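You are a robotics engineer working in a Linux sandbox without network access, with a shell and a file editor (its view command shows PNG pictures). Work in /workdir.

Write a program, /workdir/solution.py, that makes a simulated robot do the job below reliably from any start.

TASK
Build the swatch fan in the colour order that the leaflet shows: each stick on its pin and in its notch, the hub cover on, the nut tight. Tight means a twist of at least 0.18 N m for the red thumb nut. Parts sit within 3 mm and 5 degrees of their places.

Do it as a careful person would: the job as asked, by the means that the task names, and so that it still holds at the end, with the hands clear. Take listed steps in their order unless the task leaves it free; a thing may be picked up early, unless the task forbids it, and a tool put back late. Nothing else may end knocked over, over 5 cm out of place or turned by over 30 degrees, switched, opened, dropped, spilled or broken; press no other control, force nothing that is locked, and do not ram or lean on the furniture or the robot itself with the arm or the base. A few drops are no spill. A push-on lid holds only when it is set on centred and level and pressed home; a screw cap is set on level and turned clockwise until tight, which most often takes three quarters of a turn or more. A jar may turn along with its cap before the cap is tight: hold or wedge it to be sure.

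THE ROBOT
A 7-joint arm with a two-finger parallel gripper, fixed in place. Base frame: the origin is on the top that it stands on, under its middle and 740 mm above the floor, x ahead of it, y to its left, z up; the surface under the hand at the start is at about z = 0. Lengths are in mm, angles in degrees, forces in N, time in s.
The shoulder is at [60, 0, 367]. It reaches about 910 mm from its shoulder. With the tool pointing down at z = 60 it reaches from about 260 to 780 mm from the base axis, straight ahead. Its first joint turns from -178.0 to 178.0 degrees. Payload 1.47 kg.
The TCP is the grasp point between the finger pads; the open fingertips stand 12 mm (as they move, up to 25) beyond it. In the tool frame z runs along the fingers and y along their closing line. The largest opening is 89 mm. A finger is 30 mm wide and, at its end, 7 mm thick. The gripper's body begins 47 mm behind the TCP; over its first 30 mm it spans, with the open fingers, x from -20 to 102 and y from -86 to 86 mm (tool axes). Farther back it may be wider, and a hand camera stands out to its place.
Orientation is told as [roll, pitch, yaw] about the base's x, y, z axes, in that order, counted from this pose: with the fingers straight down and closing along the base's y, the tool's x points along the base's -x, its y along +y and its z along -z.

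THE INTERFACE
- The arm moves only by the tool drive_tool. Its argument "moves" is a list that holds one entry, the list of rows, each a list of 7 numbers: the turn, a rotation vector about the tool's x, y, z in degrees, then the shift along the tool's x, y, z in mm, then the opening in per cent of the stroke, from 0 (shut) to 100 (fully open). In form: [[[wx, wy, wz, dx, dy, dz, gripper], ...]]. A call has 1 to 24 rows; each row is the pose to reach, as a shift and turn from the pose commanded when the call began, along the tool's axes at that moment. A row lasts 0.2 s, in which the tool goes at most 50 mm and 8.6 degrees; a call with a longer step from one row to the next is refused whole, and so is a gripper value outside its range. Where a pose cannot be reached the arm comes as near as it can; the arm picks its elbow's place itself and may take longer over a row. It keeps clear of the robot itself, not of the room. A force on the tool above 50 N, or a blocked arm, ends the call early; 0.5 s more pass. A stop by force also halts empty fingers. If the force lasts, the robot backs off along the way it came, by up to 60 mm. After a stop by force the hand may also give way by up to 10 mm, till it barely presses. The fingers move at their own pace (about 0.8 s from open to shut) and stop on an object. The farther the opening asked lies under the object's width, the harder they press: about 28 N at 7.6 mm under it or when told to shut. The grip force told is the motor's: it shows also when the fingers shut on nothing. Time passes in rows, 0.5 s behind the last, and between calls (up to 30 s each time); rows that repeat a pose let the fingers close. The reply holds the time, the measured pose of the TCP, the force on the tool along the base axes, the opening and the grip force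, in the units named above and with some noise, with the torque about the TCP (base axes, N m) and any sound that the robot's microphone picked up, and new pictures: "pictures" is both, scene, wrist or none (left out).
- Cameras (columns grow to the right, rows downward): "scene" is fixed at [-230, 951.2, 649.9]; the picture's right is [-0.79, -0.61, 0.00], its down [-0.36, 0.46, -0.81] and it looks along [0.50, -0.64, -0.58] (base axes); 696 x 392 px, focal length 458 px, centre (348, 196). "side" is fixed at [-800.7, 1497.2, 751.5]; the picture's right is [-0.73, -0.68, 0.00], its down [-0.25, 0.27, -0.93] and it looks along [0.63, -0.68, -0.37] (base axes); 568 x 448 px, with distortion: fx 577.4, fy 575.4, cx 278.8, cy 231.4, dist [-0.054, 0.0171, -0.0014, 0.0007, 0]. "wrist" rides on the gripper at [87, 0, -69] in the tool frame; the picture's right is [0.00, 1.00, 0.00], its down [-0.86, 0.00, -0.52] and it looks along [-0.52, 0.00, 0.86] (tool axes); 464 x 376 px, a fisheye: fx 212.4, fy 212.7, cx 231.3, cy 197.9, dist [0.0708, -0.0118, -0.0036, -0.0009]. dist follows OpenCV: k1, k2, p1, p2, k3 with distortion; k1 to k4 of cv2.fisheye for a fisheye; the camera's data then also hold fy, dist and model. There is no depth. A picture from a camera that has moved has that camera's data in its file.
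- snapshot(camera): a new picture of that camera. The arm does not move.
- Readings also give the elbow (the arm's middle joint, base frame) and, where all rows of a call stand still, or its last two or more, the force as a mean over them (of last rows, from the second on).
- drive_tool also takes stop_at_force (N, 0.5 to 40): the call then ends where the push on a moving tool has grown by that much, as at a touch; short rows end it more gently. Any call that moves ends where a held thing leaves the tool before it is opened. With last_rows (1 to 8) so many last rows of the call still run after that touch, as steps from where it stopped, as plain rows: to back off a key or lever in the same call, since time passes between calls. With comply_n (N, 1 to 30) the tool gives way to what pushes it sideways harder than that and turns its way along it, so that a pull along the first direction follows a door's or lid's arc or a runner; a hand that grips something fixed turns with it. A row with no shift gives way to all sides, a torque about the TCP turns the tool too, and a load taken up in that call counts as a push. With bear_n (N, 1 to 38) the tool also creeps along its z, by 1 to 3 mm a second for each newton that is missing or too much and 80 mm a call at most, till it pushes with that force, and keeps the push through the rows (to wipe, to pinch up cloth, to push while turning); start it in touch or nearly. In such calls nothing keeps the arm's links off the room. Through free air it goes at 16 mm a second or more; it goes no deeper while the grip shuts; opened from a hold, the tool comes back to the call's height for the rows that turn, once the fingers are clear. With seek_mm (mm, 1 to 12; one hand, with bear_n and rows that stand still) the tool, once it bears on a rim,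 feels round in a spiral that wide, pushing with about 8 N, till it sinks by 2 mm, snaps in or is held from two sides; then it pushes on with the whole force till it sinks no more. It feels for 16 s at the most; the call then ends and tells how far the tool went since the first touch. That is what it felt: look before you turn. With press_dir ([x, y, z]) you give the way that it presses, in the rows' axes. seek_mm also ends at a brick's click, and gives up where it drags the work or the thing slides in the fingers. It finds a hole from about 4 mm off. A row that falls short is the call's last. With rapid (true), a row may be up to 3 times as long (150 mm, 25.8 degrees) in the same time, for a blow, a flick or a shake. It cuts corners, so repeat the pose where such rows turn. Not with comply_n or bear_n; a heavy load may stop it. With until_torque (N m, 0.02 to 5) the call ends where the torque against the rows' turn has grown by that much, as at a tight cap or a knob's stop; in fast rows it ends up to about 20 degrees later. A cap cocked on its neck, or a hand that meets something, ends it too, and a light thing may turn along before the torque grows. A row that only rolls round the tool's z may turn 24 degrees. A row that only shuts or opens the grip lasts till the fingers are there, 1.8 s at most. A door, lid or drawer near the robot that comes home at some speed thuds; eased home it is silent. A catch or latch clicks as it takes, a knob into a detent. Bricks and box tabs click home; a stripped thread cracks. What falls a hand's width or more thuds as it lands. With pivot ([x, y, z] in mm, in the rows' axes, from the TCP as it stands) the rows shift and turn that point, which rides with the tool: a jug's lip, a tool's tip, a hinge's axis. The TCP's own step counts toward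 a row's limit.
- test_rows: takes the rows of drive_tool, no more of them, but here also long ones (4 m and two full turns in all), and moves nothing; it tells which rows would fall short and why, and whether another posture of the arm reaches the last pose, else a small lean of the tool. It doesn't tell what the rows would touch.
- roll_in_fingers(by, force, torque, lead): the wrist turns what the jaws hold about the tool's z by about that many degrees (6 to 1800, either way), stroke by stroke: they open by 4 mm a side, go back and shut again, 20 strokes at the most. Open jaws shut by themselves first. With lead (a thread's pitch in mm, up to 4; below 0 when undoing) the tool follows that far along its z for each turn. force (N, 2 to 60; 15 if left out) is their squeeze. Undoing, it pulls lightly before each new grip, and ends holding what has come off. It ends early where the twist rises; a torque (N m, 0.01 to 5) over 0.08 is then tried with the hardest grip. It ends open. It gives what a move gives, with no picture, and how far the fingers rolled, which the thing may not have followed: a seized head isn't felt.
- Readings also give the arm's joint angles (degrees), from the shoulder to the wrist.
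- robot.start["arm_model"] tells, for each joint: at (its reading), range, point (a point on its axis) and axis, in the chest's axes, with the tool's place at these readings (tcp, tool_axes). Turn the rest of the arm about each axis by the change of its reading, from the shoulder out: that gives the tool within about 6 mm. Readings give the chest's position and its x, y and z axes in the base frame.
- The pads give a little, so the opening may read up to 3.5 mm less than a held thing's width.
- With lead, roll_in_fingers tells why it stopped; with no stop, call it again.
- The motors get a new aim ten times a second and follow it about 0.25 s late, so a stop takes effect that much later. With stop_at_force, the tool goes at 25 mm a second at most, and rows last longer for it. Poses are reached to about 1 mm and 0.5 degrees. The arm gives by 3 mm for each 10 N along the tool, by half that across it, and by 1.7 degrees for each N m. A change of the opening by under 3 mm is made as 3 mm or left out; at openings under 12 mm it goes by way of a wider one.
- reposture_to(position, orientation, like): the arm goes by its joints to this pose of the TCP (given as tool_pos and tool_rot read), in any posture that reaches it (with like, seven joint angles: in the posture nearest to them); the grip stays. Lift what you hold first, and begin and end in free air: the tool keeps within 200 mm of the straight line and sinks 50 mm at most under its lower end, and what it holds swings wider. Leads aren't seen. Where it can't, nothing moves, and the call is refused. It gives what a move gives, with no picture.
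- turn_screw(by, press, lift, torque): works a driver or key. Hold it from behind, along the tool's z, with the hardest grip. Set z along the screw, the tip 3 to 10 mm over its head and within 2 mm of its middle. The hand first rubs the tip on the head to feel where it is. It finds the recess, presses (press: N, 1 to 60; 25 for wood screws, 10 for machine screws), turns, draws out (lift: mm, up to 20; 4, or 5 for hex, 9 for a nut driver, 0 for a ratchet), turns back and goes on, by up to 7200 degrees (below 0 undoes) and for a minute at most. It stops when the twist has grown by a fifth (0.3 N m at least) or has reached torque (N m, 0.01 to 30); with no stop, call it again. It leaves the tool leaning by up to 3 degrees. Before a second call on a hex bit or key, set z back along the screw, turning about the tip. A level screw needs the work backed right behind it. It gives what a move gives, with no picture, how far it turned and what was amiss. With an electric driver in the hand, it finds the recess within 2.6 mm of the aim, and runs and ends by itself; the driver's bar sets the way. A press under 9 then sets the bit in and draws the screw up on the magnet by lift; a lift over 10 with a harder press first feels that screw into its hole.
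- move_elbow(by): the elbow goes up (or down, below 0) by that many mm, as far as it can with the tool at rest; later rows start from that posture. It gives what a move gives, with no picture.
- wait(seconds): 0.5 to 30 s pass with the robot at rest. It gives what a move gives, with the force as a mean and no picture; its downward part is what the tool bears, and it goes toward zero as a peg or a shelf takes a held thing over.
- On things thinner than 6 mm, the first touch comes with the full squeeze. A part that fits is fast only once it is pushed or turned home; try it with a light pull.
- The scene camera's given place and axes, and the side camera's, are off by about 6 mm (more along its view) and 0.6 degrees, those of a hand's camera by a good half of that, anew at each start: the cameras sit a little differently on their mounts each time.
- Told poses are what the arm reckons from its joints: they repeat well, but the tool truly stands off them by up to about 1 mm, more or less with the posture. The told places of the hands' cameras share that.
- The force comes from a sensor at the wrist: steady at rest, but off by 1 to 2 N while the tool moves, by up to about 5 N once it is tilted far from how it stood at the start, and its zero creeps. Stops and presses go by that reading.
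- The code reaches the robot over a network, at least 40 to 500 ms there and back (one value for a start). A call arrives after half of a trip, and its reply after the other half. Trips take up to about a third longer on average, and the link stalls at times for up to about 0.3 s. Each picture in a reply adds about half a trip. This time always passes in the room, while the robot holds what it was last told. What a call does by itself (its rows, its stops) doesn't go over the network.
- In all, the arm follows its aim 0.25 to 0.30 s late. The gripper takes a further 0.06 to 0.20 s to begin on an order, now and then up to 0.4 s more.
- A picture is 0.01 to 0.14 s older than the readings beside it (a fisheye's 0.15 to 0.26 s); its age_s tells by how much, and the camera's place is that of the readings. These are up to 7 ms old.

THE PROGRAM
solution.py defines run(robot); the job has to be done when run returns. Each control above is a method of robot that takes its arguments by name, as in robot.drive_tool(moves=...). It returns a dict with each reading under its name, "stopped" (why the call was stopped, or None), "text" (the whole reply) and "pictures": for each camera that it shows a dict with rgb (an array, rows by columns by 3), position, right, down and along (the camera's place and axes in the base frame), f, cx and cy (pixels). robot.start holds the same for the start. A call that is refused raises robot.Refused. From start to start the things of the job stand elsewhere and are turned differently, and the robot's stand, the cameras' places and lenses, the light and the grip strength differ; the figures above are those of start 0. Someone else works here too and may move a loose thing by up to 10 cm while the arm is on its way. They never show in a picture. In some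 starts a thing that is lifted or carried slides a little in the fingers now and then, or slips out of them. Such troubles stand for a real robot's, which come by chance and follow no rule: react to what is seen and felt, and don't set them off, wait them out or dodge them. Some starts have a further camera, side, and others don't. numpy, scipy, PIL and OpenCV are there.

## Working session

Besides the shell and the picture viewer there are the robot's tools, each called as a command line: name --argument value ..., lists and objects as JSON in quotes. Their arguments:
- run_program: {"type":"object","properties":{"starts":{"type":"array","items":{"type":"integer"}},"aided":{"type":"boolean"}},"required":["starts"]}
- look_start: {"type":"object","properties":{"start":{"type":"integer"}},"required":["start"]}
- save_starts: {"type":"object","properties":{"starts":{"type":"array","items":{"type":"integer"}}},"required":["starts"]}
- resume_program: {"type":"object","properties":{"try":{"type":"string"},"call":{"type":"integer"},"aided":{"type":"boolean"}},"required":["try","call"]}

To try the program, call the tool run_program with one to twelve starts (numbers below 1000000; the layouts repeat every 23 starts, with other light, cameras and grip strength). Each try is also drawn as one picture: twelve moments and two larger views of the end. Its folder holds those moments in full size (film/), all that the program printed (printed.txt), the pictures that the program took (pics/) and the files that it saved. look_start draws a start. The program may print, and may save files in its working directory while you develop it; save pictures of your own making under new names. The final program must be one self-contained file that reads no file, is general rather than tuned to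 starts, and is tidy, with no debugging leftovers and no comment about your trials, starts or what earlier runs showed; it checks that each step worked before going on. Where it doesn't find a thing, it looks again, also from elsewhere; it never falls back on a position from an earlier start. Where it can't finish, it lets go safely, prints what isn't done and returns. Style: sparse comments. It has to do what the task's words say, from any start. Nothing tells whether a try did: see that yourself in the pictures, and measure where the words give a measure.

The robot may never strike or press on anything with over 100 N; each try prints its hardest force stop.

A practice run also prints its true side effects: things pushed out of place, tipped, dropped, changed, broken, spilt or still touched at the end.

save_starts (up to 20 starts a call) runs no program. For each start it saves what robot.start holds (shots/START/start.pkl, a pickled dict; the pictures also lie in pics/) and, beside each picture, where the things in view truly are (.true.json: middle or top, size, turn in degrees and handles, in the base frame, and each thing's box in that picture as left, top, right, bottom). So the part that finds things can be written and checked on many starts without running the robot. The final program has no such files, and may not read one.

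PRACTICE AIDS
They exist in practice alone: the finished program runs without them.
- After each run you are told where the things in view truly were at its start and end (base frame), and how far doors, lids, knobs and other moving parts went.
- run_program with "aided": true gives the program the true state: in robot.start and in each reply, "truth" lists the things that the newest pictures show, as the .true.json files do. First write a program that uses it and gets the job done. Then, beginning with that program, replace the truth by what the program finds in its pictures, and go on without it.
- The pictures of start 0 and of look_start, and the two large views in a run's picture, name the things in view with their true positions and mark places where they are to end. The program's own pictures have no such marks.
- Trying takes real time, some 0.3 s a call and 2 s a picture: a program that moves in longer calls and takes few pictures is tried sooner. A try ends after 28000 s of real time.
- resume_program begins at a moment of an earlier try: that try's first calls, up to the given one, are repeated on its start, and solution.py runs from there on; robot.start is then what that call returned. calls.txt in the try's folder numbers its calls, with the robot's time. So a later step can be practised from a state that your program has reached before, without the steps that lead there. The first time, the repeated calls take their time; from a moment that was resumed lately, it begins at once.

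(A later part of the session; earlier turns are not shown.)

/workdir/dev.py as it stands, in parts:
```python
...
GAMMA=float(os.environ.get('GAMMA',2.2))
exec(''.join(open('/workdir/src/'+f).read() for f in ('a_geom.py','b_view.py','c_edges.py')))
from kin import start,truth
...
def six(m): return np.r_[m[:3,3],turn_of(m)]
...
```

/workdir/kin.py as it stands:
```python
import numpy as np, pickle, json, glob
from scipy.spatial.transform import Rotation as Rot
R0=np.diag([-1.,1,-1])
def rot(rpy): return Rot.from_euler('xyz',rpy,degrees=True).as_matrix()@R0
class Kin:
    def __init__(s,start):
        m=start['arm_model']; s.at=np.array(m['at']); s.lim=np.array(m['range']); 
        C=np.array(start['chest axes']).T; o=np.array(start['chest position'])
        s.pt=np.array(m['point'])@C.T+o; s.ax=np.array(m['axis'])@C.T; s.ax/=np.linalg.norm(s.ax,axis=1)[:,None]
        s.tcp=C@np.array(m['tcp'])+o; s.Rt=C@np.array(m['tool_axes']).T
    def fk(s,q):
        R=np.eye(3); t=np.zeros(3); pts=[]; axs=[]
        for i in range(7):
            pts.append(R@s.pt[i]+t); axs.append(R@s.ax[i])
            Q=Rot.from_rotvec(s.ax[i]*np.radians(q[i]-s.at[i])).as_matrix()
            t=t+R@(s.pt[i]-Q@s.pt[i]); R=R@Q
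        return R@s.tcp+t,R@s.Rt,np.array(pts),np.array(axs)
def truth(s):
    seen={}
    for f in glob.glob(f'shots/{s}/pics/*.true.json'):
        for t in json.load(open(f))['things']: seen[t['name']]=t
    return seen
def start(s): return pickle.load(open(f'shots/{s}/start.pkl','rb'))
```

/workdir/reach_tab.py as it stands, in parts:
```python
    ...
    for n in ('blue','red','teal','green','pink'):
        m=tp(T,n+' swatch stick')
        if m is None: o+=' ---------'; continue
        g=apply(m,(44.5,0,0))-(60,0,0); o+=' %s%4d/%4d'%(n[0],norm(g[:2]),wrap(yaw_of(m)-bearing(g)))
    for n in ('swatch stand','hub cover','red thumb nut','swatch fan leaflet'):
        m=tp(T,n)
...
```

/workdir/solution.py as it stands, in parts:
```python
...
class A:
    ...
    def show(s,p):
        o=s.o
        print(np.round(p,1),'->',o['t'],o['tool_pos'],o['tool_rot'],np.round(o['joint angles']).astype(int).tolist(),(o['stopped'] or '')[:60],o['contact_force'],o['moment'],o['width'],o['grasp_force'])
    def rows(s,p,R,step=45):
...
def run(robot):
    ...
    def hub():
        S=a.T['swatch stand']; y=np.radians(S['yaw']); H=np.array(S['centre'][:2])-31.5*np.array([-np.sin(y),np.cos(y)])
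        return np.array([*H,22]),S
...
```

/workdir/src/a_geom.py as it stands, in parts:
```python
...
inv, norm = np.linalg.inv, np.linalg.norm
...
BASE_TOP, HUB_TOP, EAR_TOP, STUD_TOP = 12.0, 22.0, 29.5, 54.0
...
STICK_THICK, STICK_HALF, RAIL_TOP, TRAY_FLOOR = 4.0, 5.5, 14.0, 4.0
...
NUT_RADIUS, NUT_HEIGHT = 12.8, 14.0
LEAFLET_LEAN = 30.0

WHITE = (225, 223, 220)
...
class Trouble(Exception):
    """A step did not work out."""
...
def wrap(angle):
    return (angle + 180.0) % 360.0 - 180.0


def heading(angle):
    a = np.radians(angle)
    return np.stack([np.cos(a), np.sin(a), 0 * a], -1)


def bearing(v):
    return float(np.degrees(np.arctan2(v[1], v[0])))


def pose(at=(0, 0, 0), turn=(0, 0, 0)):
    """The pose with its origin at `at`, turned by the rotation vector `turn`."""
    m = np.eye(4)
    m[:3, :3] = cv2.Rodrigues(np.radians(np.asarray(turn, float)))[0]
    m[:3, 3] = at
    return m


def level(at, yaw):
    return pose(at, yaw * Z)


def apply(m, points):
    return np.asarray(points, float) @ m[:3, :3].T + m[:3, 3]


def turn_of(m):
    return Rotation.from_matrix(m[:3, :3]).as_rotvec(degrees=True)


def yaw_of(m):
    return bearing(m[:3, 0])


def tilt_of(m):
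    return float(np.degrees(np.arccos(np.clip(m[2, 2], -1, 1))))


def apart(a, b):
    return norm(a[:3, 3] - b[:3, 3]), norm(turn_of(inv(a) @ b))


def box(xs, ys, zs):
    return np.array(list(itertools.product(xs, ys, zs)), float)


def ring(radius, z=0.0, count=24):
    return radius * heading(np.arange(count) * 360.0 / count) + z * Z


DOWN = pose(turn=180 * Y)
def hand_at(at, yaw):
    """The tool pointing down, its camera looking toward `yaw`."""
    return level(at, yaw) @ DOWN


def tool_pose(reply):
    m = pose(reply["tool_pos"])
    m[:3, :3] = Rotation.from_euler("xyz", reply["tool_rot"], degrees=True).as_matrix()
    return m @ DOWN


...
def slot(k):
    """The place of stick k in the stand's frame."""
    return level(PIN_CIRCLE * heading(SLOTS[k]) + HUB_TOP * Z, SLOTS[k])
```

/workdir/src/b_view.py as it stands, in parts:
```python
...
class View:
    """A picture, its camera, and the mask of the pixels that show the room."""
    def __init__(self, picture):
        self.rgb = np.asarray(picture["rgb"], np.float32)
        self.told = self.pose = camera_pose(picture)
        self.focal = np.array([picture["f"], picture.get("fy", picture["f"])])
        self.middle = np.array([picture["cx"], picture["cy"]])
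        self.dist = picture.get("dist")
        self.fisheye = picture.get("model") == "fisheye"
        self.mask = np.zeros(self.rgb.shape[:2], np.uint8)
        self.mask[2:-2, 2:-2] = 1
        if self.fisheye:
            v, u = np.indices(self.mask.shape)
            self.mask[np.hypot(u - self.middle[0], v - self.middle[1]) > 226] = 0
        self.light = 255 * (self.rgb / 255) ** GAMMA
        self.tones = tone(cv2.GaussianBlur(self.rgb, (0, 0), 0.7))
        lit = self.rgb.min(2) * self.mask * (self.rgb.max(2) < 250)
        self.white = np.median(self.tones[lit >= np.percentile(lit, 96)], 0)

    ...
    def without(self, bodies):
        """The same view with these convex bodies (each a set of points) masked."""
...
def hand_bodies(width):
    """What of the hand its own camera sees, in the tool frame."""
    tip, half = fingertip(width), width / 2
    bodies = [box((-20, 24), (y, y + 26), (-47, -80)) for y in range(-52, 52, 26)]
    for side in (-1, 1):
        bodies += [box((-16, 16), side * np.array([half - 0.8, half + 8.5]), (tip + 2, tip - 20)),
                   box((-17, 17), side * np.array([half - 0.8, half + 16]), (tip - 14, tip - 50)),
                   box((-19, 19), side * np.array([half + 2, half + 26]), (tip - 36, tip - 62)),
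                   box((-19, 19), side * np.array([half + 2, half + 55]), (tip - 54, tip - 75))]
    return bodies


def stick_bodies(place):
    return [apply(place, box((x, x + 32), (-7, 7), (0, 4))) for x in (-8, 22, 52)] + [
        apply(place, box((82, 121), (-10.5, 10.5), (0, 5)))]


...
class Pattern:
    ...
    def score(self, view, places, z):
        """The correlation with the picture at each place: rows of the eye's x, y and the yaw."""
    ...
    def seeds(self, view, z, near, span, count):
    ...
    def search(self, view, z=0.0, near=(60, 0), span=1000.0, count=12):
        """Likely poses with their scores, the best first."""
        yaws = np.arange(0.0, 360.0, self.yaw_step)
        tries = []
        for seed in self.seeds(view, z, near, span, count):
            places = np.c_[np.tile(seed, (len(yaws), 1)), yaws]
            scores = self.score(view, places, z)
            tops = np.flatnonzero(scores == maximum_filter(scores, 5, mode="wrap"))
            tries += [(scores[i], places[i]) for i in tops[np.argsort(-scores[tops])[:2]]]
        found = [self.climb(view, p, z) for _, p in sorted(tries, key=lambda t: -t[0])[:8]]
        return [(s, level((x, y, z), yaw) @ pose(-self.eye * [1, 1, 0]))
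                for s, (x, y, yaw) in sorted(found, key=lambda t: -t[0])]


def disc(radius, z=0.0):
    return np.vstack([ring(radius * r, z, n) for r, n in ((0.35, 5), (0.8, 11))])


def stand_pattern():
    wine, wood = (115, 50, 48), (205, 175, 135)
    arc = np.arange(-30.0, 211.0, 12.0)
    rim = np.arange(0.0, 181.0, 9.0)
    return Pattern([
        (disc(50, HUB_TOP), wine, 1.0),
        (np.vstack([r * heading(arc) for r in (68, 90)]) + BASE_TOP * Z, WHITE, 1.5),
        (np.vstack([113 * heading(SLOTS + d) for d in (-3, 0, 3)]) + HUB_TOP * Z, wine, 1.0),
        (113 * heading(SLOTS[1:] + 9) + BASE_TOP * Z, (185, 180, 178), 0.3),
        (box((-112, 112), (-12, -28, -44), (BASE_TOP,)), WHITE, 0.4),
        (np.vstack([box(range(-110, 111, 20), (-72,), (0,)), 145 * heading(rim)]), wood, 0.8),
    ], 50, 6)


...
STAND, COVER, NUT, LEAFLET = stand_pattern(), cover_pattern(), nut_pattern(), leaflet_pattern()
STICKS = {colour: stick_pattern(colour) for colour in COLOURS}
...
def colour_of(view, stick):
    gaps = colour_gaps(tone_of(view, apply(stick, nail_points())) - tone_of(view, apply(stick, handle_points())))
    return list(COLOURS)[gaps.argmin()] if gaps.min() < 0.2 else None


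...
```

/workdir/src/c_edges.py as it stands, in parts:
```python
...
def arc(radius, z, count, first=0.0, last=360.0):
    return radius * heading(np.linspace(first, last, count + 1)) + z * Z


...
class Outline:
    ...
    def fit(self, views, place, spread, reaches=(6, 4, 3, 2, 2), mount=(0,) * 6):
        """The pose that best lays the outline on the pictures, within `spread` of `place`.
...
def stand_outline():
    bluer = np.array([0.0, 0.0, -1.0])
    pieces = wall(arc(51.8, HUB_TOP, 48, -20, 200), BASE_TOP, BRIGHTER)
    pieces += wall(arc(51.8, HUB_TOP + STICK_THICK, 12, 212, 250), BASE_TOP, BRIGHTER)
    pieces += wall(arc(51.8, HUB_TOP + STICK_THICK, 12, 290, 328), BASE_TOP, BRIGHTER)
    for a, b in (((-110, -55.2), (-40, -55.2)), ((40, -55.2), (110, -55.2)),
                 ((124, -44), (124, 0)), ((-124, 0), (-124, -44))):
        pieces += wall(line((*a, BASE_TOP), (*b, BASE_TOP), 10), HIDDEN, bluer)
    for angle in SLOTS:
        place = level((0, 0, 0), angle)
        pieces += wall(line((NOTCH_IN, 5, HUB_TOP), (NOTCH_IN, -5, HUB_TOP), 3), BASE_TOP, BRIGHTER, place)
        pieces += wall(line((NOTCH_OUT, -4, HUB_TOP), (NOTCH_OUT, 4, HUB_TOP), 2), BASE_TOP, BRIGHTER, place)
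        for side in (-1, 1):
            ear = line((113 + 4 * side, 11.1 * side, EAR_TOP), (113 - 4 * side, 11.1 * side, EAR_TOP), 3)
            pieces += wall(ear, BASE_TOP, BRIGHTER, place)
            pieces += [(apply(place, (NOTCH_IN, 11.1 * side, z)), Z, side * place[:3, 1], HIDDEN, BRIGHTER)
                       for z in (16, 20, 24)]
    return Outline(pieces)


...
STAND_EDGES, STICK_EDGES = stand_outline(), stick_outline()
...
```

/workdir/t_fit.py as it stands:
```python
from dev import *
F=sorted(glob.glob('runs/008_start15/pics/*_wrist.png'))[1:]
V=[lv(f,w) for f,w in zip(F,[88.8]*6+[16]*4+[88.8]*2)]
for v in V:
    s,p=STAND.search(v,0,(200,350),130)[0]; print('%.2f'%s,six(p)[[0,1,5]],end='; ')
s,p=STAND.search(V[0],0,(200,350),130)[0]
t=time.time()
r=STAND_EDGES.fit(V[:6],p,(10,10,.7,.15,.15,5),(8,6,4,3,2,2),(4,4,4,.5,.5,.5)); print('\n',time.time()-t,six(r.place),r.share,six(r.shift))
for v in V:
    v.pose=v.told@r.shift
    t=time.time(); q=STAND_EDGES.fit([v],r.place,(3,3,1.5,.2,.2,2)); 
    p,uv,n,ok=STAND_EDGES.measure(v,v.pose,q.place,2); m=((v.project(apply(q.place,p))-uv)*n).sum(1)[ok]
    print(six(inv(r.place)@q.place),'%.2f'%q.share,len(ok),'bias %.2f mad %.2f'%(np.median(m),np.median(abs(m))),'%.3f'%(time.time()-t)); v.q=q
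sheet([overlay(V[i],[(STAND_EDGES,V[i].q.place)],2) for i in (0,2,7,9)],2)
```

View /workdir/m0.png

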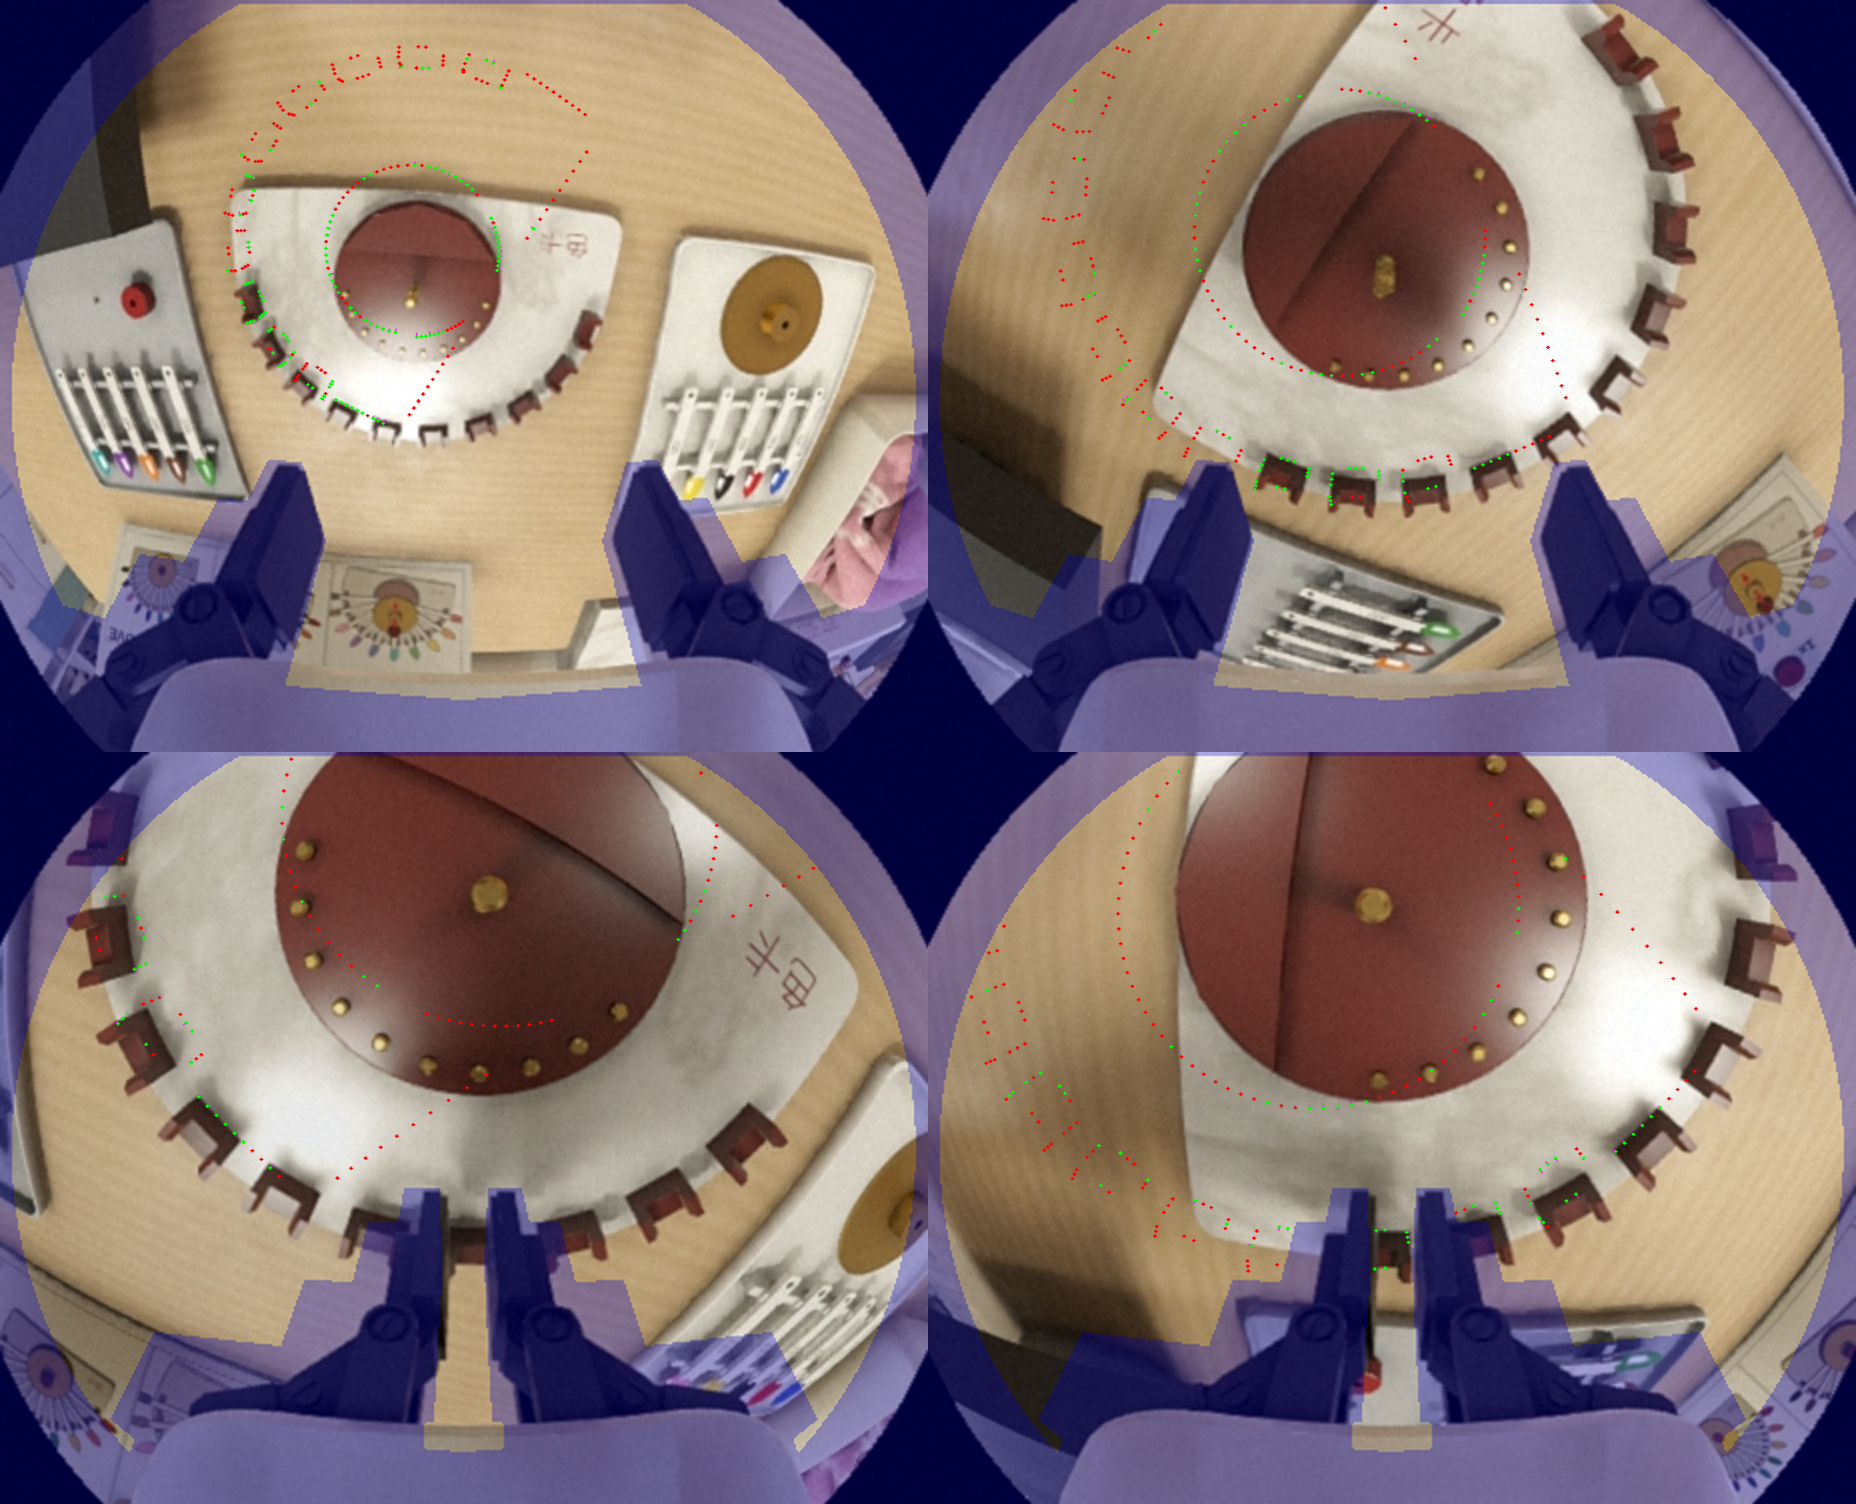

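```bash
cd /workdir; python - <<'E'
p='/workdir/src/b_view.py'; s=open(p).read()
old=s[s.index("        yaws = np.arange(0.0, 360.0, self.yaw_step)\n"):s.index("        found = [self.climb")]
new='''        yaws = np.arange(0.0, 360.0, self.yaw_step)
        nudges = np.vstack([np.zeros(3), ring(self.size / 3.5, 0, 6)])
        tries = []
        for seed in self.seeds(view, z, near, span, count):
            places = np.c_[np.tile(seed, (len(yaws), 1)), yaws][:, None] + nudges
            scores = self.score(view, places.reshape(-1, 3), z).reshape(len(yaws), -1)
            best = scores.max(1)
            tops = np.flatnonzero(best == maximum_filter(best, 3, mode="wrap"))
            tries += [(best[i], places[i, scores[i].argmax()]) for i in tops[np.argsort(-best[tops])[:4]]]
'''
s=s.replace(old,new)
s=s.replace("(disc(50, HUB_TOP), wine, 1.0),","(np.vstack([disc(40, HUB_TOP), ring(48, HUB_TOP, 16)]), wine, 1.0),")
s=s.replace("(np.vstack([r * heading(arc) for r in (68, 90)]) + BASE_TOP * Z, WHITE, 1.5),","(np.vstack([r * heading(arc) for r in (64, 94)]) + BASE_TOP * Z, WHITE, 1.5),")
s=s.replace("bodies = [box((-20, 24), (y, y + 26), (-47, -80))","bodies = [box((-20, 26), (y, y + 26), (-45, -90))")
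open(p,'w').write(s)
E
GAMMA=1 python t_fit.py; python t_fit.py
```

```text
0.72 [196.26 356.46 -96.  ]; 0.80 [194.59 356.33 -95.48]; 0.81 [196.53 355.42 -96.33]; 0.84 [188.49 351.51 -93.7 ]; 0.93 [195.26 352.03 -96.94]; 0.89 [194.   353.33 -95.77]; 0.70 [192.92 355.16 -41.02]; 0.79 [195.3  358.02 -96.38]; 0.82 [197.64 357.24 -95.2 ]; 0.64 [ 196.3   354.64 -148.69]; 0.66 [200.36 356.59 -94.55]; 0.71 [198.35 350.73 -97.41]; 
 0.16508007049560547 [195.46 353.87  -0.12  -0.11   0.03 -95.58] 0.8240469208211144 [-1.07  2.39 -3.17  0.35 -0.22 -0.1 ]
[ 0.2   0.38 -0.36  0.05 -0.02  0.03] 0.85 235 bias 0.34 mad 0.35 0.018
[-0.14 -0.26  0.08  0.02  0.07  0.03] 0.80 261 bias 0.26 mad 0.29 0.020
[-0.02  0.08 -0.35  0.08 -0.1  -0.04] 0.83 242 bias 0.28 mad 0.36 0.019
[ 0.01 -0.01 -0.17 -0.03  0.07  0.05] 0.76 203 bias 0.22 mad 0.26 0.018
[ 0.09 -0.01  0.19 -0.07  0.01  0.01] 0.83 212 bias 0.17 mad 0.21 0.019
[-0.09  0.04  0.22 -0.01 -0.11 -0.09] 0.82 211 bias 0.19 mad 0.25 0.019
[-0.13  0.05 -0.25  0.1   0.22  0.16] 0.86 157 bias 0.27 mad 0.30 0.016
[-1.83  0.61  0.24  0.18  0.35  0.01] 0.92 203 bias 0.30 mad 0.33 0.019
[-1.67  1.45 -0.24  0.21  0.01 -0.07] 0.93 204 bias 0.22 mad 0.24 0.019
[-0.86 -0.2  -0.11  0.17 -0.03 -0.05] 0.87 149 bias 0.25 mad 0.29 0.016
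[-0.96 -0.71 -0.15  0.14  0.21 -0.32] 0.59 174 bias 0.40 mad 0.52 0.017
[-1.63  0.35  0.73  0.09 -0.05  0.23] 0.57 169 bias 0.34 mad 0.37 0.018
0.72 [196.26 356.46 -96.  ]; 0.80 [194.59 356.33 -95.48]; 0.81 [196.53 355.42 -96.33]; 0.84 [188.49 351.51 -93.7 ]; 0.93 [195.26 352.03 -96.94]; 0.89 [194.   353.33 -95.77]; 0.70 [192.92 355.16 -41.02]; 0.79 [195.3  358.02 -96.38]; 0.82 [197.64 357.24 -95.2 ]; 0.64 [ 196.3   354.64 -148.69]; 0.66 [200.36 356.59 -94.55]; 0.71 [198.35 350.73 -97.41]; 
 0.1861715316772461 [195.54 353.9   -0.12  -0.14   0.05 -95.51] 0.8614369501466276 [-1.13  2.11 -3.38  0.25 -0.17 -0.19]
[ 0.18  0.23 -0.31 -0.   -0.01 -0.03] 0.90 235 bias 0.09 mad 0.15 0.021
[-0.24 -0.16  0.02 -0.02  0.04  0.02] 0.86 261 bias 0.08 mad 0.15 0.022
[-0.03 -0.03 -0.19 -0.01 -0.06 -0.05] 0.84 242 bias 0.10 mad 0.16 0.022
[-0.02  0.   -0.26 -0.04 -0.03 -0.03] 0.84 204 bias 0.10 mad 0.15 0.020
[ 0.14 -0.01  0.34 -0.02  0.01  0.03] 0.86 212 bias 0.04 mad 0.13 0.021
[-0.04  0.07  0.23  0.   -0.03  0.  ] 0.87 211 bias 0.08 mad 0.12 0.021
[-0.12 -0.1   0.1   0.07  0.03  0.03] 0.90 155 bias 0.09 mad 0.16 0.017
[-1.71  0.38  0.5   0.15  0.24  0.01] 0.95 204 bias 0.09 mad 0.15 0.020
[-1.62  1.24  0.05  0.2   0.21  0.  ] 0.99 204 bias 0.09 mad 0.12 0.020
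[-0.8  -0.4   0.06  0.13  0.1   0.11] 0.91 150 bias 0.09 mad 0.15 0.017
[-0.67 -0.26  0.14  0.09  0.14 -0.12] 0.65 175 bias 0.19 mad 0.28 0.018
[-1.64  0.33  0.78  0.13  0.14  0.1 ] 0.60 171 bias 0.12 mad 0.25 0.018
```

View /workdir/m0.png

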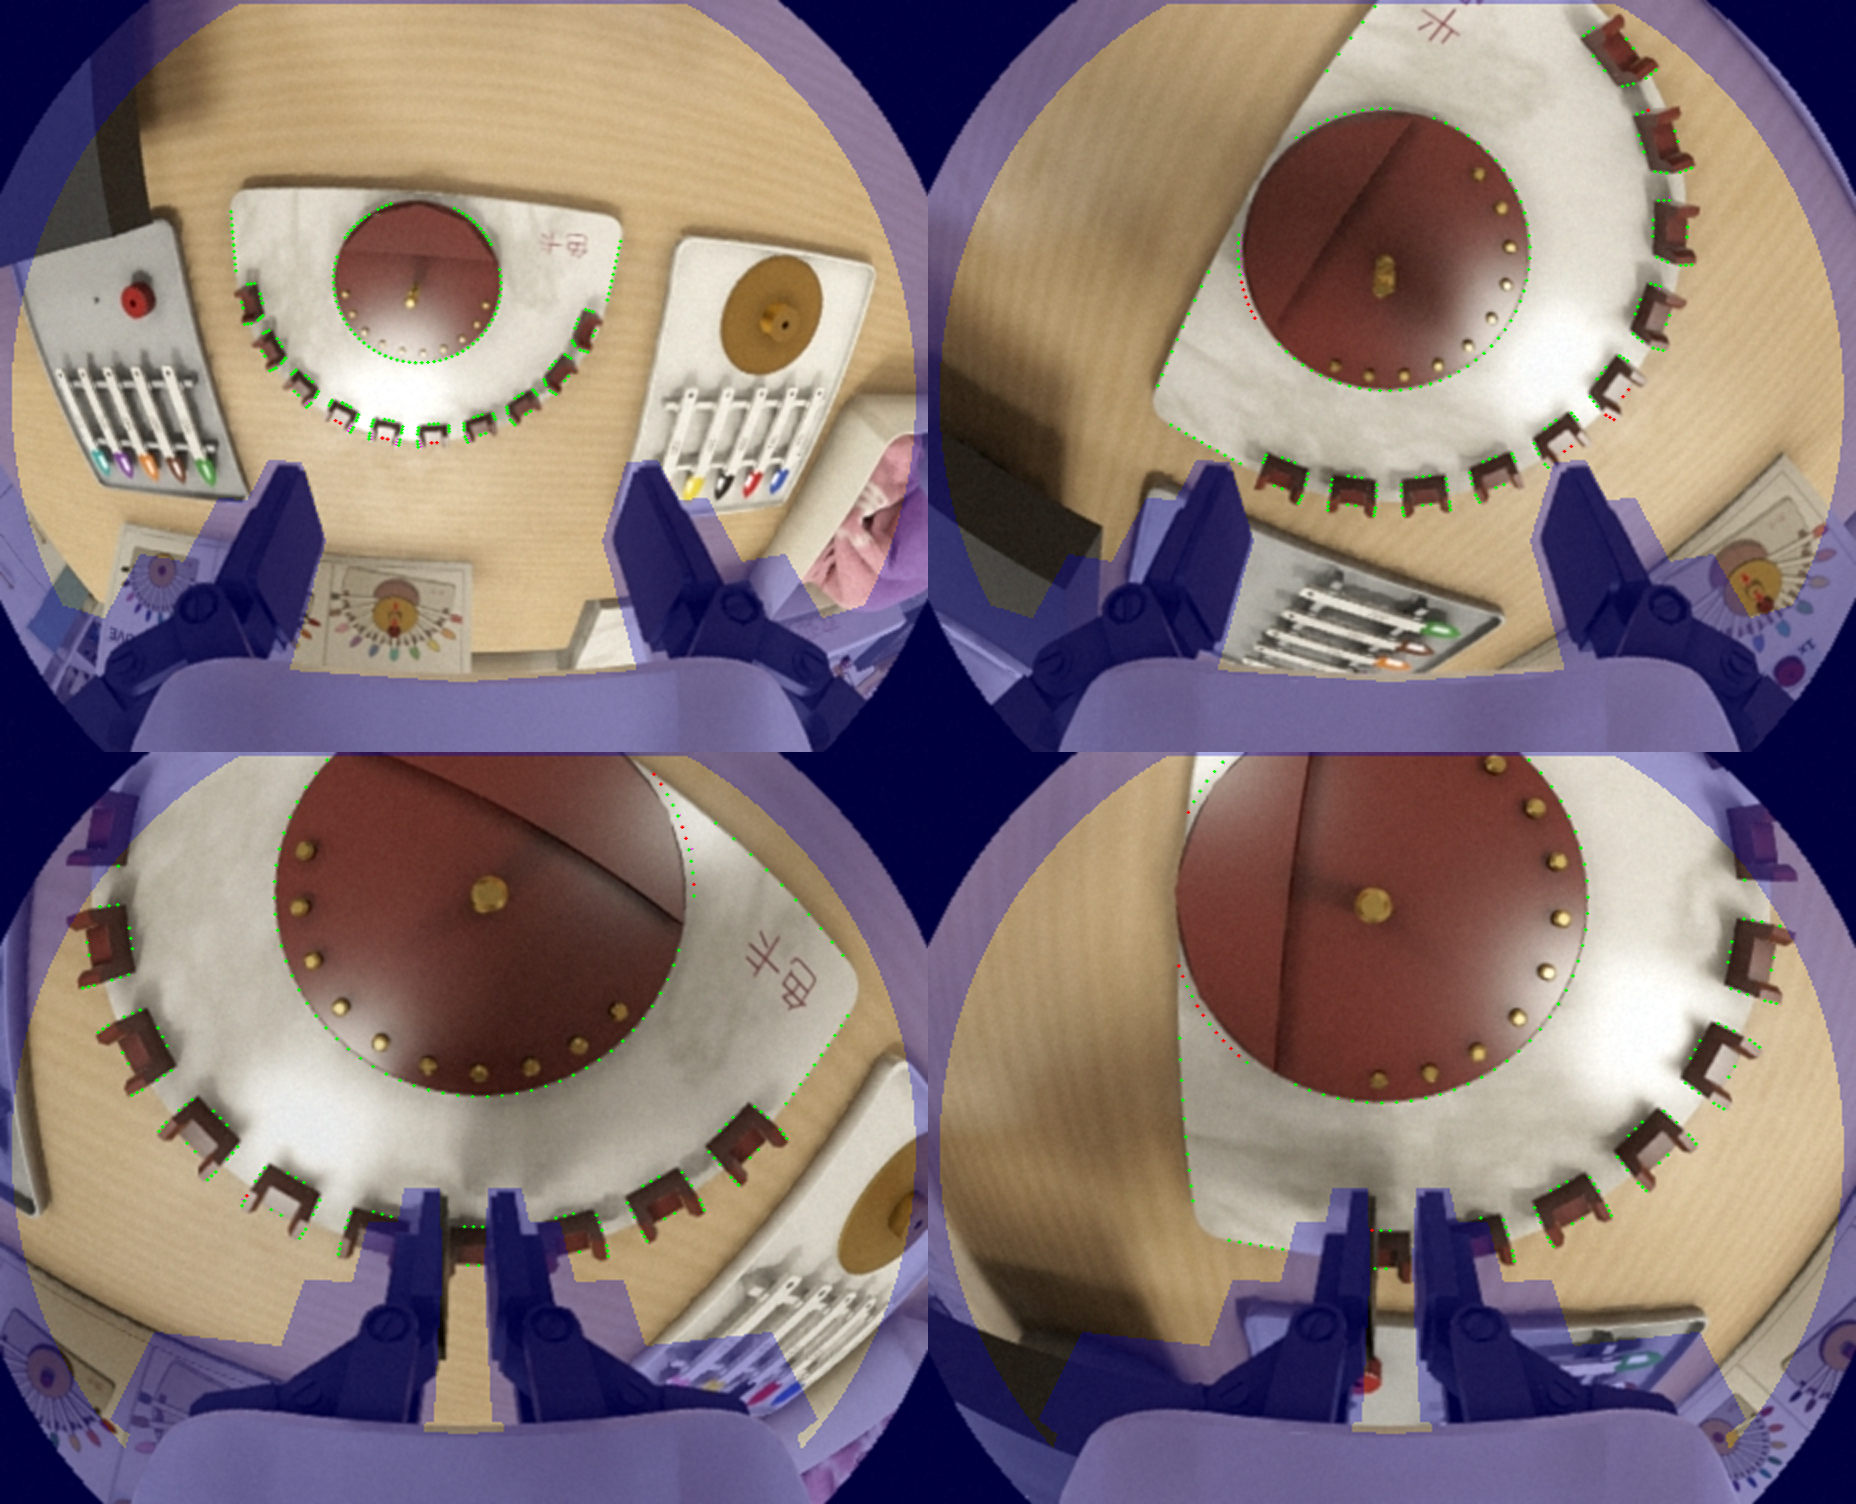

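```bash
cd /workdir; python - <<'E'
p='/workdir/src/b_view.py'; s=open(p).read()
s=s.replace("** GAMMA","** 2.2")
open(p,'w').write(s)
p='/workdir/src/c_edges.py'; s=open(p).read()
s=s.replace("arc(51.8, HUB_TOP + STICK_THICK","arc(50, HUB_TOP + STICK_THICK")
open(p,'w').write(s)
E
cat > src/d_arm.py <<'E'
# ---------------------------------------------------------------- the arm

class Chain:
    """The arm's joints, as robot.start describes them."""

    def __init__(self, start):
        model = start["arm_model"]
        chest, tool = pose(start["chest position"]), pose(model["tcp"])
        chest[:3, :3] = Rotation.from_matrix(np.array(start["chest axes"]).T).as_matrix()
        tool[:3, :3] = Rotation.from_matrix(np.array(model["tool_axes"]).T).as_matrix()
        self.tool, self.zero = chest @ tool, np.array(model["at"])
        self.points, self.axes = apply(chest, model["point"]), model["axis"] @ chest[:3, :3].T
        self.axes /= norm(self.axes, axis=1, keepdims=True)
        self.low, self.high = np.array(model["range"]).T + [[4], [-4]]
        self.low[3] = LEAST_BEND
        self.foot = self.points[0] * [1, 1, 0]

    def forward(self, joints):
        """The tool's pose, and how it moves for each joint's turn in radians."""
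        m, points, axes = np.eye(4), [], []
        for point, axis, angle in zip(self.points, self.axes, joints - self.zero):
            points.append(apply(m, point))
            axes.append(m[:3, :3] @ axis)
            step = pose(turn=axis * angle)
            step[:3, 3] = point - step[:3, :3] @ point
            m = m @ step
        tool = m @ self.tool
        return tool, np.vstack([np.cross(axes, tool[:3, 3] - points).T / 300, np.transpose(axes)])

    def solve(self, goal):
        """Joints for this pose with the arm as nearly in an upright plane as it can be, or None."""
        azimuth = bearing(apply(goal, -247 * Z) - self.foot)
        joints = np.array([azimuth, 30, 0, 120, 0, 30, wrap(180 + azimuth - yaw_of(goal @ DOWN))])
        for count in range(40):
            joints = np.clip(joints, self.low, self.high)
            tool, slopes = self.forward(joints)
            error = np.r_[(goal - tool)[:3, 3] / 300, np.radians(turn_of(goal @ inv(tool)))]
            if count > 12 and norm(error) < 1e-3:
                return joints
            stiff = np.array([0, 0, 1e-3, 0, 1e-4, 0, 0]) * (count < 12)
            free = np.ones(7)
            for _ in range(3):
                a = slopes * free
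                step = np.linalg.solve(a.T @ a + np.diag(stiff + 1e-5), a.T @ error - stiff * np.radians(joints) * free)
                free[(joints <= self.low) & (step < 0) | (joints >= self.high) & (step > 0)] = 0
            step = np.degrees(step) * free
            joints = joints + step * min(1, 20 / (abs(step).max() + 1e-9))
        return None

    def leaned(self, goal, lean, pivot):
        """The pose with the tool tipped about `pivot`, pointing away from the robot if lean > 0."""
        out = heading(bearing(pivot - self.foot))
        return pose(pivot, lean * np.cross(out, Z)) @ pose(-pivot) @ goal

    def leans(self, at):
        sign = 1 if norm(at[:2] - self.foot[:2]) > 400 else -1
        return sign * np.arange(0.0, 45.0, 2.5)

    def nearest(self, goal):
        """The pose with the least lean added that brings it within reach."""
        for lean in self.leans(goal[:3, 3]):
            tipped = self.leaned(goal, lean, goal[:3, 3])
            if self.solve(tipped) is not None:
                return tipped
        raise Trouble("a place is out of reach")


HAND_HULL = np.vstack([box((-15, 15), (-30, 30), (25, -10)), box((-75, 50), (0,), (22,)),
                       box((-20, 40, 102), (-86, -43, 0, 43, 86), (-47, -100)),
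                       box((-70, 0, 70), (-70, 0, 70), (-150, -200, -250))])


class Arm:
    def __init__(self, robot):
        self.robot, self.chain = robot, Chain(robot.start)
        self.opening = robot.start["width"]
        self.mount = np.eye(4)
        self.leaflet = None
        self.note(robot.start)

    def note(self, reply):
        self.reply, self.tool, self.width = reply, tool_pose(reply), reply["width"]
        self.joints = np.array(reply["joint angles"], float)

    def view(self, picture):
        view = View(picture)
        view.pose = view.told @ self.mount
        return view.without([apply(self.tool, body) for body in hand_bodies(self.width)])

    def look(self):
        self.note(self.robot.wait(seconds=0.5))
        return self.view(self.robot.snapshot(camera="wrist")["pictures"]["wrist"])

    def drive(self, steps, **options):
        rows = [[*map(float, step), min(100.0, self.opening / MM_PER_CENT)] for step in steps]
        self.note(self.robot.drive_tool(moves=[rows], **options))

    def grip(self, opening):
        self.opening = opening
        self.drive([np.zeros(6)] * 3)

    def move(self, goal, pace=30.0, **options):
        """Go straight toward the pose, ending on a short row, which lands best. True if it got there."""
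        step = inv(self.tool) @ goal
        turn, shift = turn_of(step), step[:3, 3]
        count = int(min(22, np.ceil(max(norm(shift) / pace, norm(turn) / 6, 1))))
        shares = list(np.arange(1, count + 1) / count)
        if norm(shift) / count > 5:
            shares.insert(-1, 1 - 3 / norm(shift))
        self.drive([share * np.r_[turn, shift] for share in shares], **options)
        distance, angle = apart(self.tool, goal)
        return distance < 2.5 and angle < 2 and not self.reply["stopped"]

    def go(self, goal, **options):
        if not self.move(goal, **options):
            raise Trouble("the hand was held up on its way")

    def rise(self, height):
        """Go straight up to this height, leaning on the way where the reach asks for it."""
        rest = height - self.tool[2, 3]
        if rest > 30:
            self.move(pose(20 * Z) @ self.tool, pace=10)
            rest = height - self.tool[2, 3]
        if rest > 3:
            self.move(self.chain.nearest(pose(rest * Z) @ self.tool))

    def in_free_air(self, tool, floor):
        points = apply(tool, HAND_HULL)
        if self.leaflet is None:
            return points[:, 2].min() > max(floor, min(LEAFLET_TOP + 20, self.lowest() - 5))
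        x, y, z = apply(inv(self.leaflet), points).T
        inside = (abs(x) < 240) & (y > z * np.tan(np.radians(LEAFLET_LEAN)) - 35) & (y < 225) & (z < LEAFLET_TOP + 25)
        return points[:, 2].min() > floor and not inside.any()

    def lowest(self):
        return apply(self.tool, HAND_HULL)[:, 2].min()

    def route(self, goal):
        """Postures that lead to the pose through free air, over a higher way if need be."""
        end = self.chain.solve(goal)
        floor = min(self.lowest(), apply(goal, HAND_HULL)[:, 2].min()) - 12
        for height in (0, 180, 260, 360):
            stops = [self.joints]
            for m in (self.tool, goal):
                if m[2, 3] < height:
                    stops.append(self.chain.solve(self.chain.nearest(pose((height - m[2, 3]) * Z) @ m)))
            stops.append(end)
            ways = [np.linspace(a, b, 14)[2:-1] for a, b in zip(stops, stops[1:])]
            if all(self.in_free_air(self.chain.forward(joints)[0], floor) for joints in np.vstack(ways)):
                return stops[1:]
        raise Trouble("there is no free way for the hand")

    def reposture(self, joints, goal):
        turn = Rotation.from_matrix((goal @ DOWN)[:3, :3]).as_euler("xyz", degrees=True)
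        self.note(self.robot.reposture_to(position=goal[:3, 3].tolist(), orientation=turn.tolist(), like=joints.tolist()))
        if apart(self.tool, goal)[0] > 8:
            raise Trouble("the arm was held up on its way")

    def travel(self, goal):
        """Go by the joints to a pose in free air, or to the nearest that is in reach."""
        goal = self.chain.nearest(goal)
        for stop in self.route(goal):
            parts = int(abs(stop - self.joints)[0] // 70) + 1
            for joints in np.linspace(self.joints, stop, parts + 1)[1:]:
                self.reposture(joints, self.chain.forward(joints)[0])
E
python - <<'E'
p='/workdir/src/a_geom.py'; s=open(p).read()
s=s.replace("LEAFLET_LEAN = 30.0\n","LEAFLET_LEAN, LEAFLET_TOP = 30.0, 265.0\nMM_PER_CENT, LEAST_BEND = 0.888, 30.0\n")
open(p,'w').write(s)
E
sed -i "s/'c_edges.py')))/'c_edges.py','d_arm.py')))/" dev.py
cat > t_ik.py <<'E'
from dev import *
st=start(0); c=Chain(st); print(st['arm_model']['range'])
t=time.time()
for yaw in (0,70,-70,178):
  for z in (34,110):
    o=[]
    for r in (150,170,200,230,260,400,690,710,730,750,770,780,800,850):
        g=hand_at((60+r,0,z),yaw)
        try:
            n=c.nearest(g); q=c.solve(n); o.append('%d:%.0f(%d,%d)'%(r,tilt_of(n@DOWN),q[2],q[3]))
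        except Trouble: o.append('%d:-'%r)
    print(yaw,z,*o)
print(time.time()-t)
for s in (0,3,15): 
    st=start(s); c=Chain(st); print(six(inv(c.forward(np.array(st['joint angles']))[0])@tool_pose(st)))
E
python t_ik.py
```

```text
[[-175.0, 175.0], [-116.0, 118.0], [-175.0, 175.0], [-3.0, 181.0], [-175.0, 175.0], [-95.0, 178.0], [-175.0, 175.0]]
0 34 150:10(-14,177) 170:10(-2,176) 200:2(-8,175) 230:0(-7,172) 260:0(-3,167) 400:0(5,141) 690:0(18,56) 710:0(26,40) 730:5(24,40) 750:10(23,39) 770:15(23,36) 780:18(24,33) 800:25(17,37) 850:-
0 110 150:10(-90,177) 170:8(-76,176) 200:0(-75,176) 230:0(-17,176) 260:0(-28,170) 400:0(20,143) 690:0(20,59) 710:0(25,46) 730:2(32,35) 750:8(29,36) 770:13(28,36) 780:15(28,35) 800:20(30,30) 850:40(13,35)
70 34 150:0(59,177) 170:0(51,177) 200:0(18,176) 230:0(0,172) 260:0(0,167) 400:0(0,141) 690:0(0,57) 710:0(0,41) 730:5(0,41) 750:10(0,40) 770:15(0,37) 780:18(0,35) 800:25(0,38) 850:-
70 110 150:10(90,177) 170:8(76,177) 200:0(74,177) 230:0(0,176) 260:0(0,171) 400:0(0,143) 690:0(0,60) 710:0(0,47) 730:2(0,37) 750:8(0,37) 770:13(0,37) 780:15(0,36) 800:20(0,32) 850:40(0,36)
-70 34 150:0(59,177) 170:0(51,177) 200:0(18,176) 230:0(0,172) 260:0(0,167) 400:0(0,141) 690:0(0,57) 710:0(0,41) 730:5(0,41) 750:10(0,40) 770:15(0,37) 780:18(0,35) 800:25(0,38) 850:-
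-70 110 150:10(90,177) 170:8(76,177) 200:0(74,177) 230:0(0,176) 260:0(0,171) 400:0(0,143) 690:0(0,60) 710:0(0,47) 730:2(0,37) 750:8(0,38) 770:13(0,37) 780:15(0,36) 800:20(0,32) 850:40(0,36)
178 34 150:0(59,177) 170:0(51,177) 200:0(18,176) 230:0(0,172) 260:0(0,167) 400:0(0,141) 690:0(0,57) 710:0(0,41) 730:5(0,41) 750:10(0,40) 770:15(0,37) 780:18(0,35) 800:25(0,38) 850:-
178 110 150:10(90,177) 170:8(76,177) 200:0(74,177) 230:0(0,176) 260:0(0,171) 400:0(0,143) 690:0(0,60) 710:0(0,47) 730:3(0,37) 750:8(0,38) 770:13(0,37) 780:15(0,36) 800:20(0,32) 850:40(0,36)
5.5470826625823975
[-0.33  0.64 -0.14  0.03 -0.04 -0.07]
[-0.1  -0.46 -0.35  0.05 -0.06  0.09]
[-0.41  0.46 -0.37 -0.09 -0.07 -0.  ]
```

```bash
cd /workdir; python - <<'E'
p='/workdir/src/d_arm.py'; s=open(p).read()
s=s.replace("        self.low[3] = LEAST_BEND\n","        self.low[2], self.high[2], self.low[3] = -MOST_SWIVEL, MOST_SWIVEL, LEAST_BEND\n")
s=s.replace('''        self.note(self.robot.wait(seconds=0.5))
        return self.view(self.robot.snapshot(camera="wrist")["pictures"]["wrist"])''','''        self.drive([np.zeros(6)] * 2, pictures="wrist")
        return self.view(self.reply["pictures"]["wrist"])''')
open(p,'w').write(s)
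p='/workdir/src/a_geom.py'; s=open(p).read()
s=s.replace("MM_PER_CENT, LEAST_BEND = 0.888, 30.0","MM_PER_CENT, LEAST_BEND, MOST_SWIVEL = 0.888, 30.0, 35.0")
open(p,'w').write(s)
E
cat > exp1.py <<'E'
def six(m): return np.round(np.r_[m[:3,3],turn_of(m)],2).tolist()
LOG=[]
def run(robot):
    import pickle
    arm=Arm(robot); T={t['name']:t for t in robot.start['truth']}
    def upd():
        for t in arm.reply.get('truth') or []: T[t['name']]=t
    def tp(name):
        t=T[name]; m=level([*t['centre'][:2],0],t['yaw'])
        return m@pose([0,-34.5,0] if 'stand' in name else [0,-97.2,0] if 'leaflet' in name else [-56.5,0,14] if 'stick' in name else [0,0,4])
    def look(tag):
        v=arm.look(); upd(); LOG.append((tag,arm.reply,arm.mount)); pickle.dump(LOG,open('log.pkl','wb')); return v
    def rep(tag,goal=None):
        r=arm.reply; print(tag,r['t'],np.round(r['joint angles']).astype(int).tolist(),'' if goal is None else six(inv(goal)@arm.tool),(r['stopped'] or '')[:30],r['contact_force'],r['width'])
    arm.rise(320); hub=tp('swatch stand')[:3,3]; az=bearing(hub-arm.chain.foot); V=[]
    for z,j7s in ((320,(-120,0,120)),(130,(120,0,-120))):
        if z==130: arm.leaflet=tp('swatch fan leaflet')
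        for j in j7s:
            g=hand_at(hub+z*Z,180+az-j); arm.travel(g); V.append(look('cal')); 
    rep('cal',g)
    s,p=STAND.search(V[-1],0,hub,130)[0]
    r=STAND_EDGES.fit(V,p,(10,10,.7,.15,.15,5),(8,6,4,3,2,2),(4,4,4,.5,.5,.5)); print(six(r.place),r.share,six(r.shift))
    arm.mount=r.shift; stand=r.place
    L=arm.leaflet
    for u,y,z in ((134,0,200),(90,-30,170)):
        arm.travel(L@hand_at((u,y,z),90)); look('leaf')
    placed=[]
    for k,c in ((0,'red'),(3,'green'),(4,'teal'),(5,'blue')):
        st=tp(c+' swatch stick'); arm.opening=26
        arm.travel(st@hand_at((100,0,90),0)); arm.grip(26); v=look(c+' over'); rep('over')
        s,p=STICKS[c].search(v,14,apply(st,(100,0,0)),130)[0]
        f=STICK_EDGES.fit([v],p,(3,3,2,1,1,3)); print(c,round(s,2),colour_of(v,f.place),six(inv(st)@p),six(inv(st)@f.place),round(f.share,2))
        def gripfor(p): 
            g=level(p[:3,3],yaw_of(p))@hand_at((44.5,0,-5.5+25.3),0); piv=apply(p,(44.5,0,2))
            for lean in arm.chain.leans(piv):
                t=arm.chain.leaned(g,lean,piv)
                if arm.chain.solve(t) is not None: return t
        g=gripfor(f.place); arm.go(pose(22*Z)@g); rep('ready',pose(22*Z)@g); w=look(c+' ready')
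        f=STICK_EDGES.fit([v,w],f.place,(3,3,3,1,1,3)); print(six(inv(st)@f.place),round(f.share,2))
        g=gripfor(f.place); arm.move(g,stop_at_force=4); rep('down',g); arm.grip(0); rep('shut',g); look(c+' shut')
        held=inv(arm.tool)@f.place; print('held',six(DOWN@held))
        arm.rise(110); look(c+' up'); rep('up')
        seat=stand@slot(k); g=seat@inv(held); over=g.copy(); over[:3,3]=stand[:3,3]+105*Z
        arm.travel(over); v=look(c+' hub'); rep('hub',over)
        mask=lambda v:v.without(stick_bodies(arm.tool@held)+[b for j in placed for b in stick_bodies(stand@slot(j))])
        f=STAND_EDGES.fit([mask(v)],stand,(3,3,1.5,.2,.2,2)); print('stand',six(inv(stand)@f.place),round(f.share,2)); stand=f.place
        if f.share<.5: return
        h=STICK_EDGES.fit([v],arm.tool@held,(2,1,2,3,2,1)); print('hand',six(inv(arm.tool@held)@h.place),round(h.share,2))
        g=pose(12*Z)@stand@slot(k)@inv(held); arm.go(g); rep('near',g); v=look(c+' near')
        f=STAND_EDGES.fit([mask(v)],stand,(3,3,1.5,.2,.2,2)); print('stand',six(inv(stand)@f.place),round(f.share,2)); stand=f.place
        h=STICK_EDGES.fit([v],arm.tool@held,(2,1,2,3,2,1)); print('hand',six(inv(arm.tool@held)@h.place),round(h.share,2))
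        held=inv(arm.tool)@h.place; flat=level(h.place[:3,3],yaw_of(h.place))
        g=stand@slot(k)@inv(flat)@arm.tool
        arm.move(pose(8*Z)@g); rep('8',pose(8*Z)@g)
        arm.move(pose(-3*Z)@g,pace=1.6,stop_at_force=3); rep('seat',g); look(c+' seat'); rep('seat',g)
        arm.grip(17); look(c+' open'); rep('open',g)
        arm.move(arm.tool@pose(-30*Z),pace=10); v=look(c+' left'); placed.append(k)
        h=STICK_EDGES.fit([v],stand@slot(k),(2,2,2,2,2,2)); print('laid',six(inv(stand@slot(k))@h.place),round(h.share,2))
        arm.rise(110)
E
cat > mk.sh <<'E'
#!/bin/bash
cd /workdir; python - "$@" <<'P'
import sys
fs=['src/a_geom.py','src/b_view.py','src/c_edges.py','src/d_arm.py']+sys.argv[1:]
open('solution.py','w').write('\n\n'.join(open(f).read() for f in fs))
P
E
chmod +x mk.sh; ./mk.sh exp1.py; python -c "import solution"
```

```text
(no output)
```

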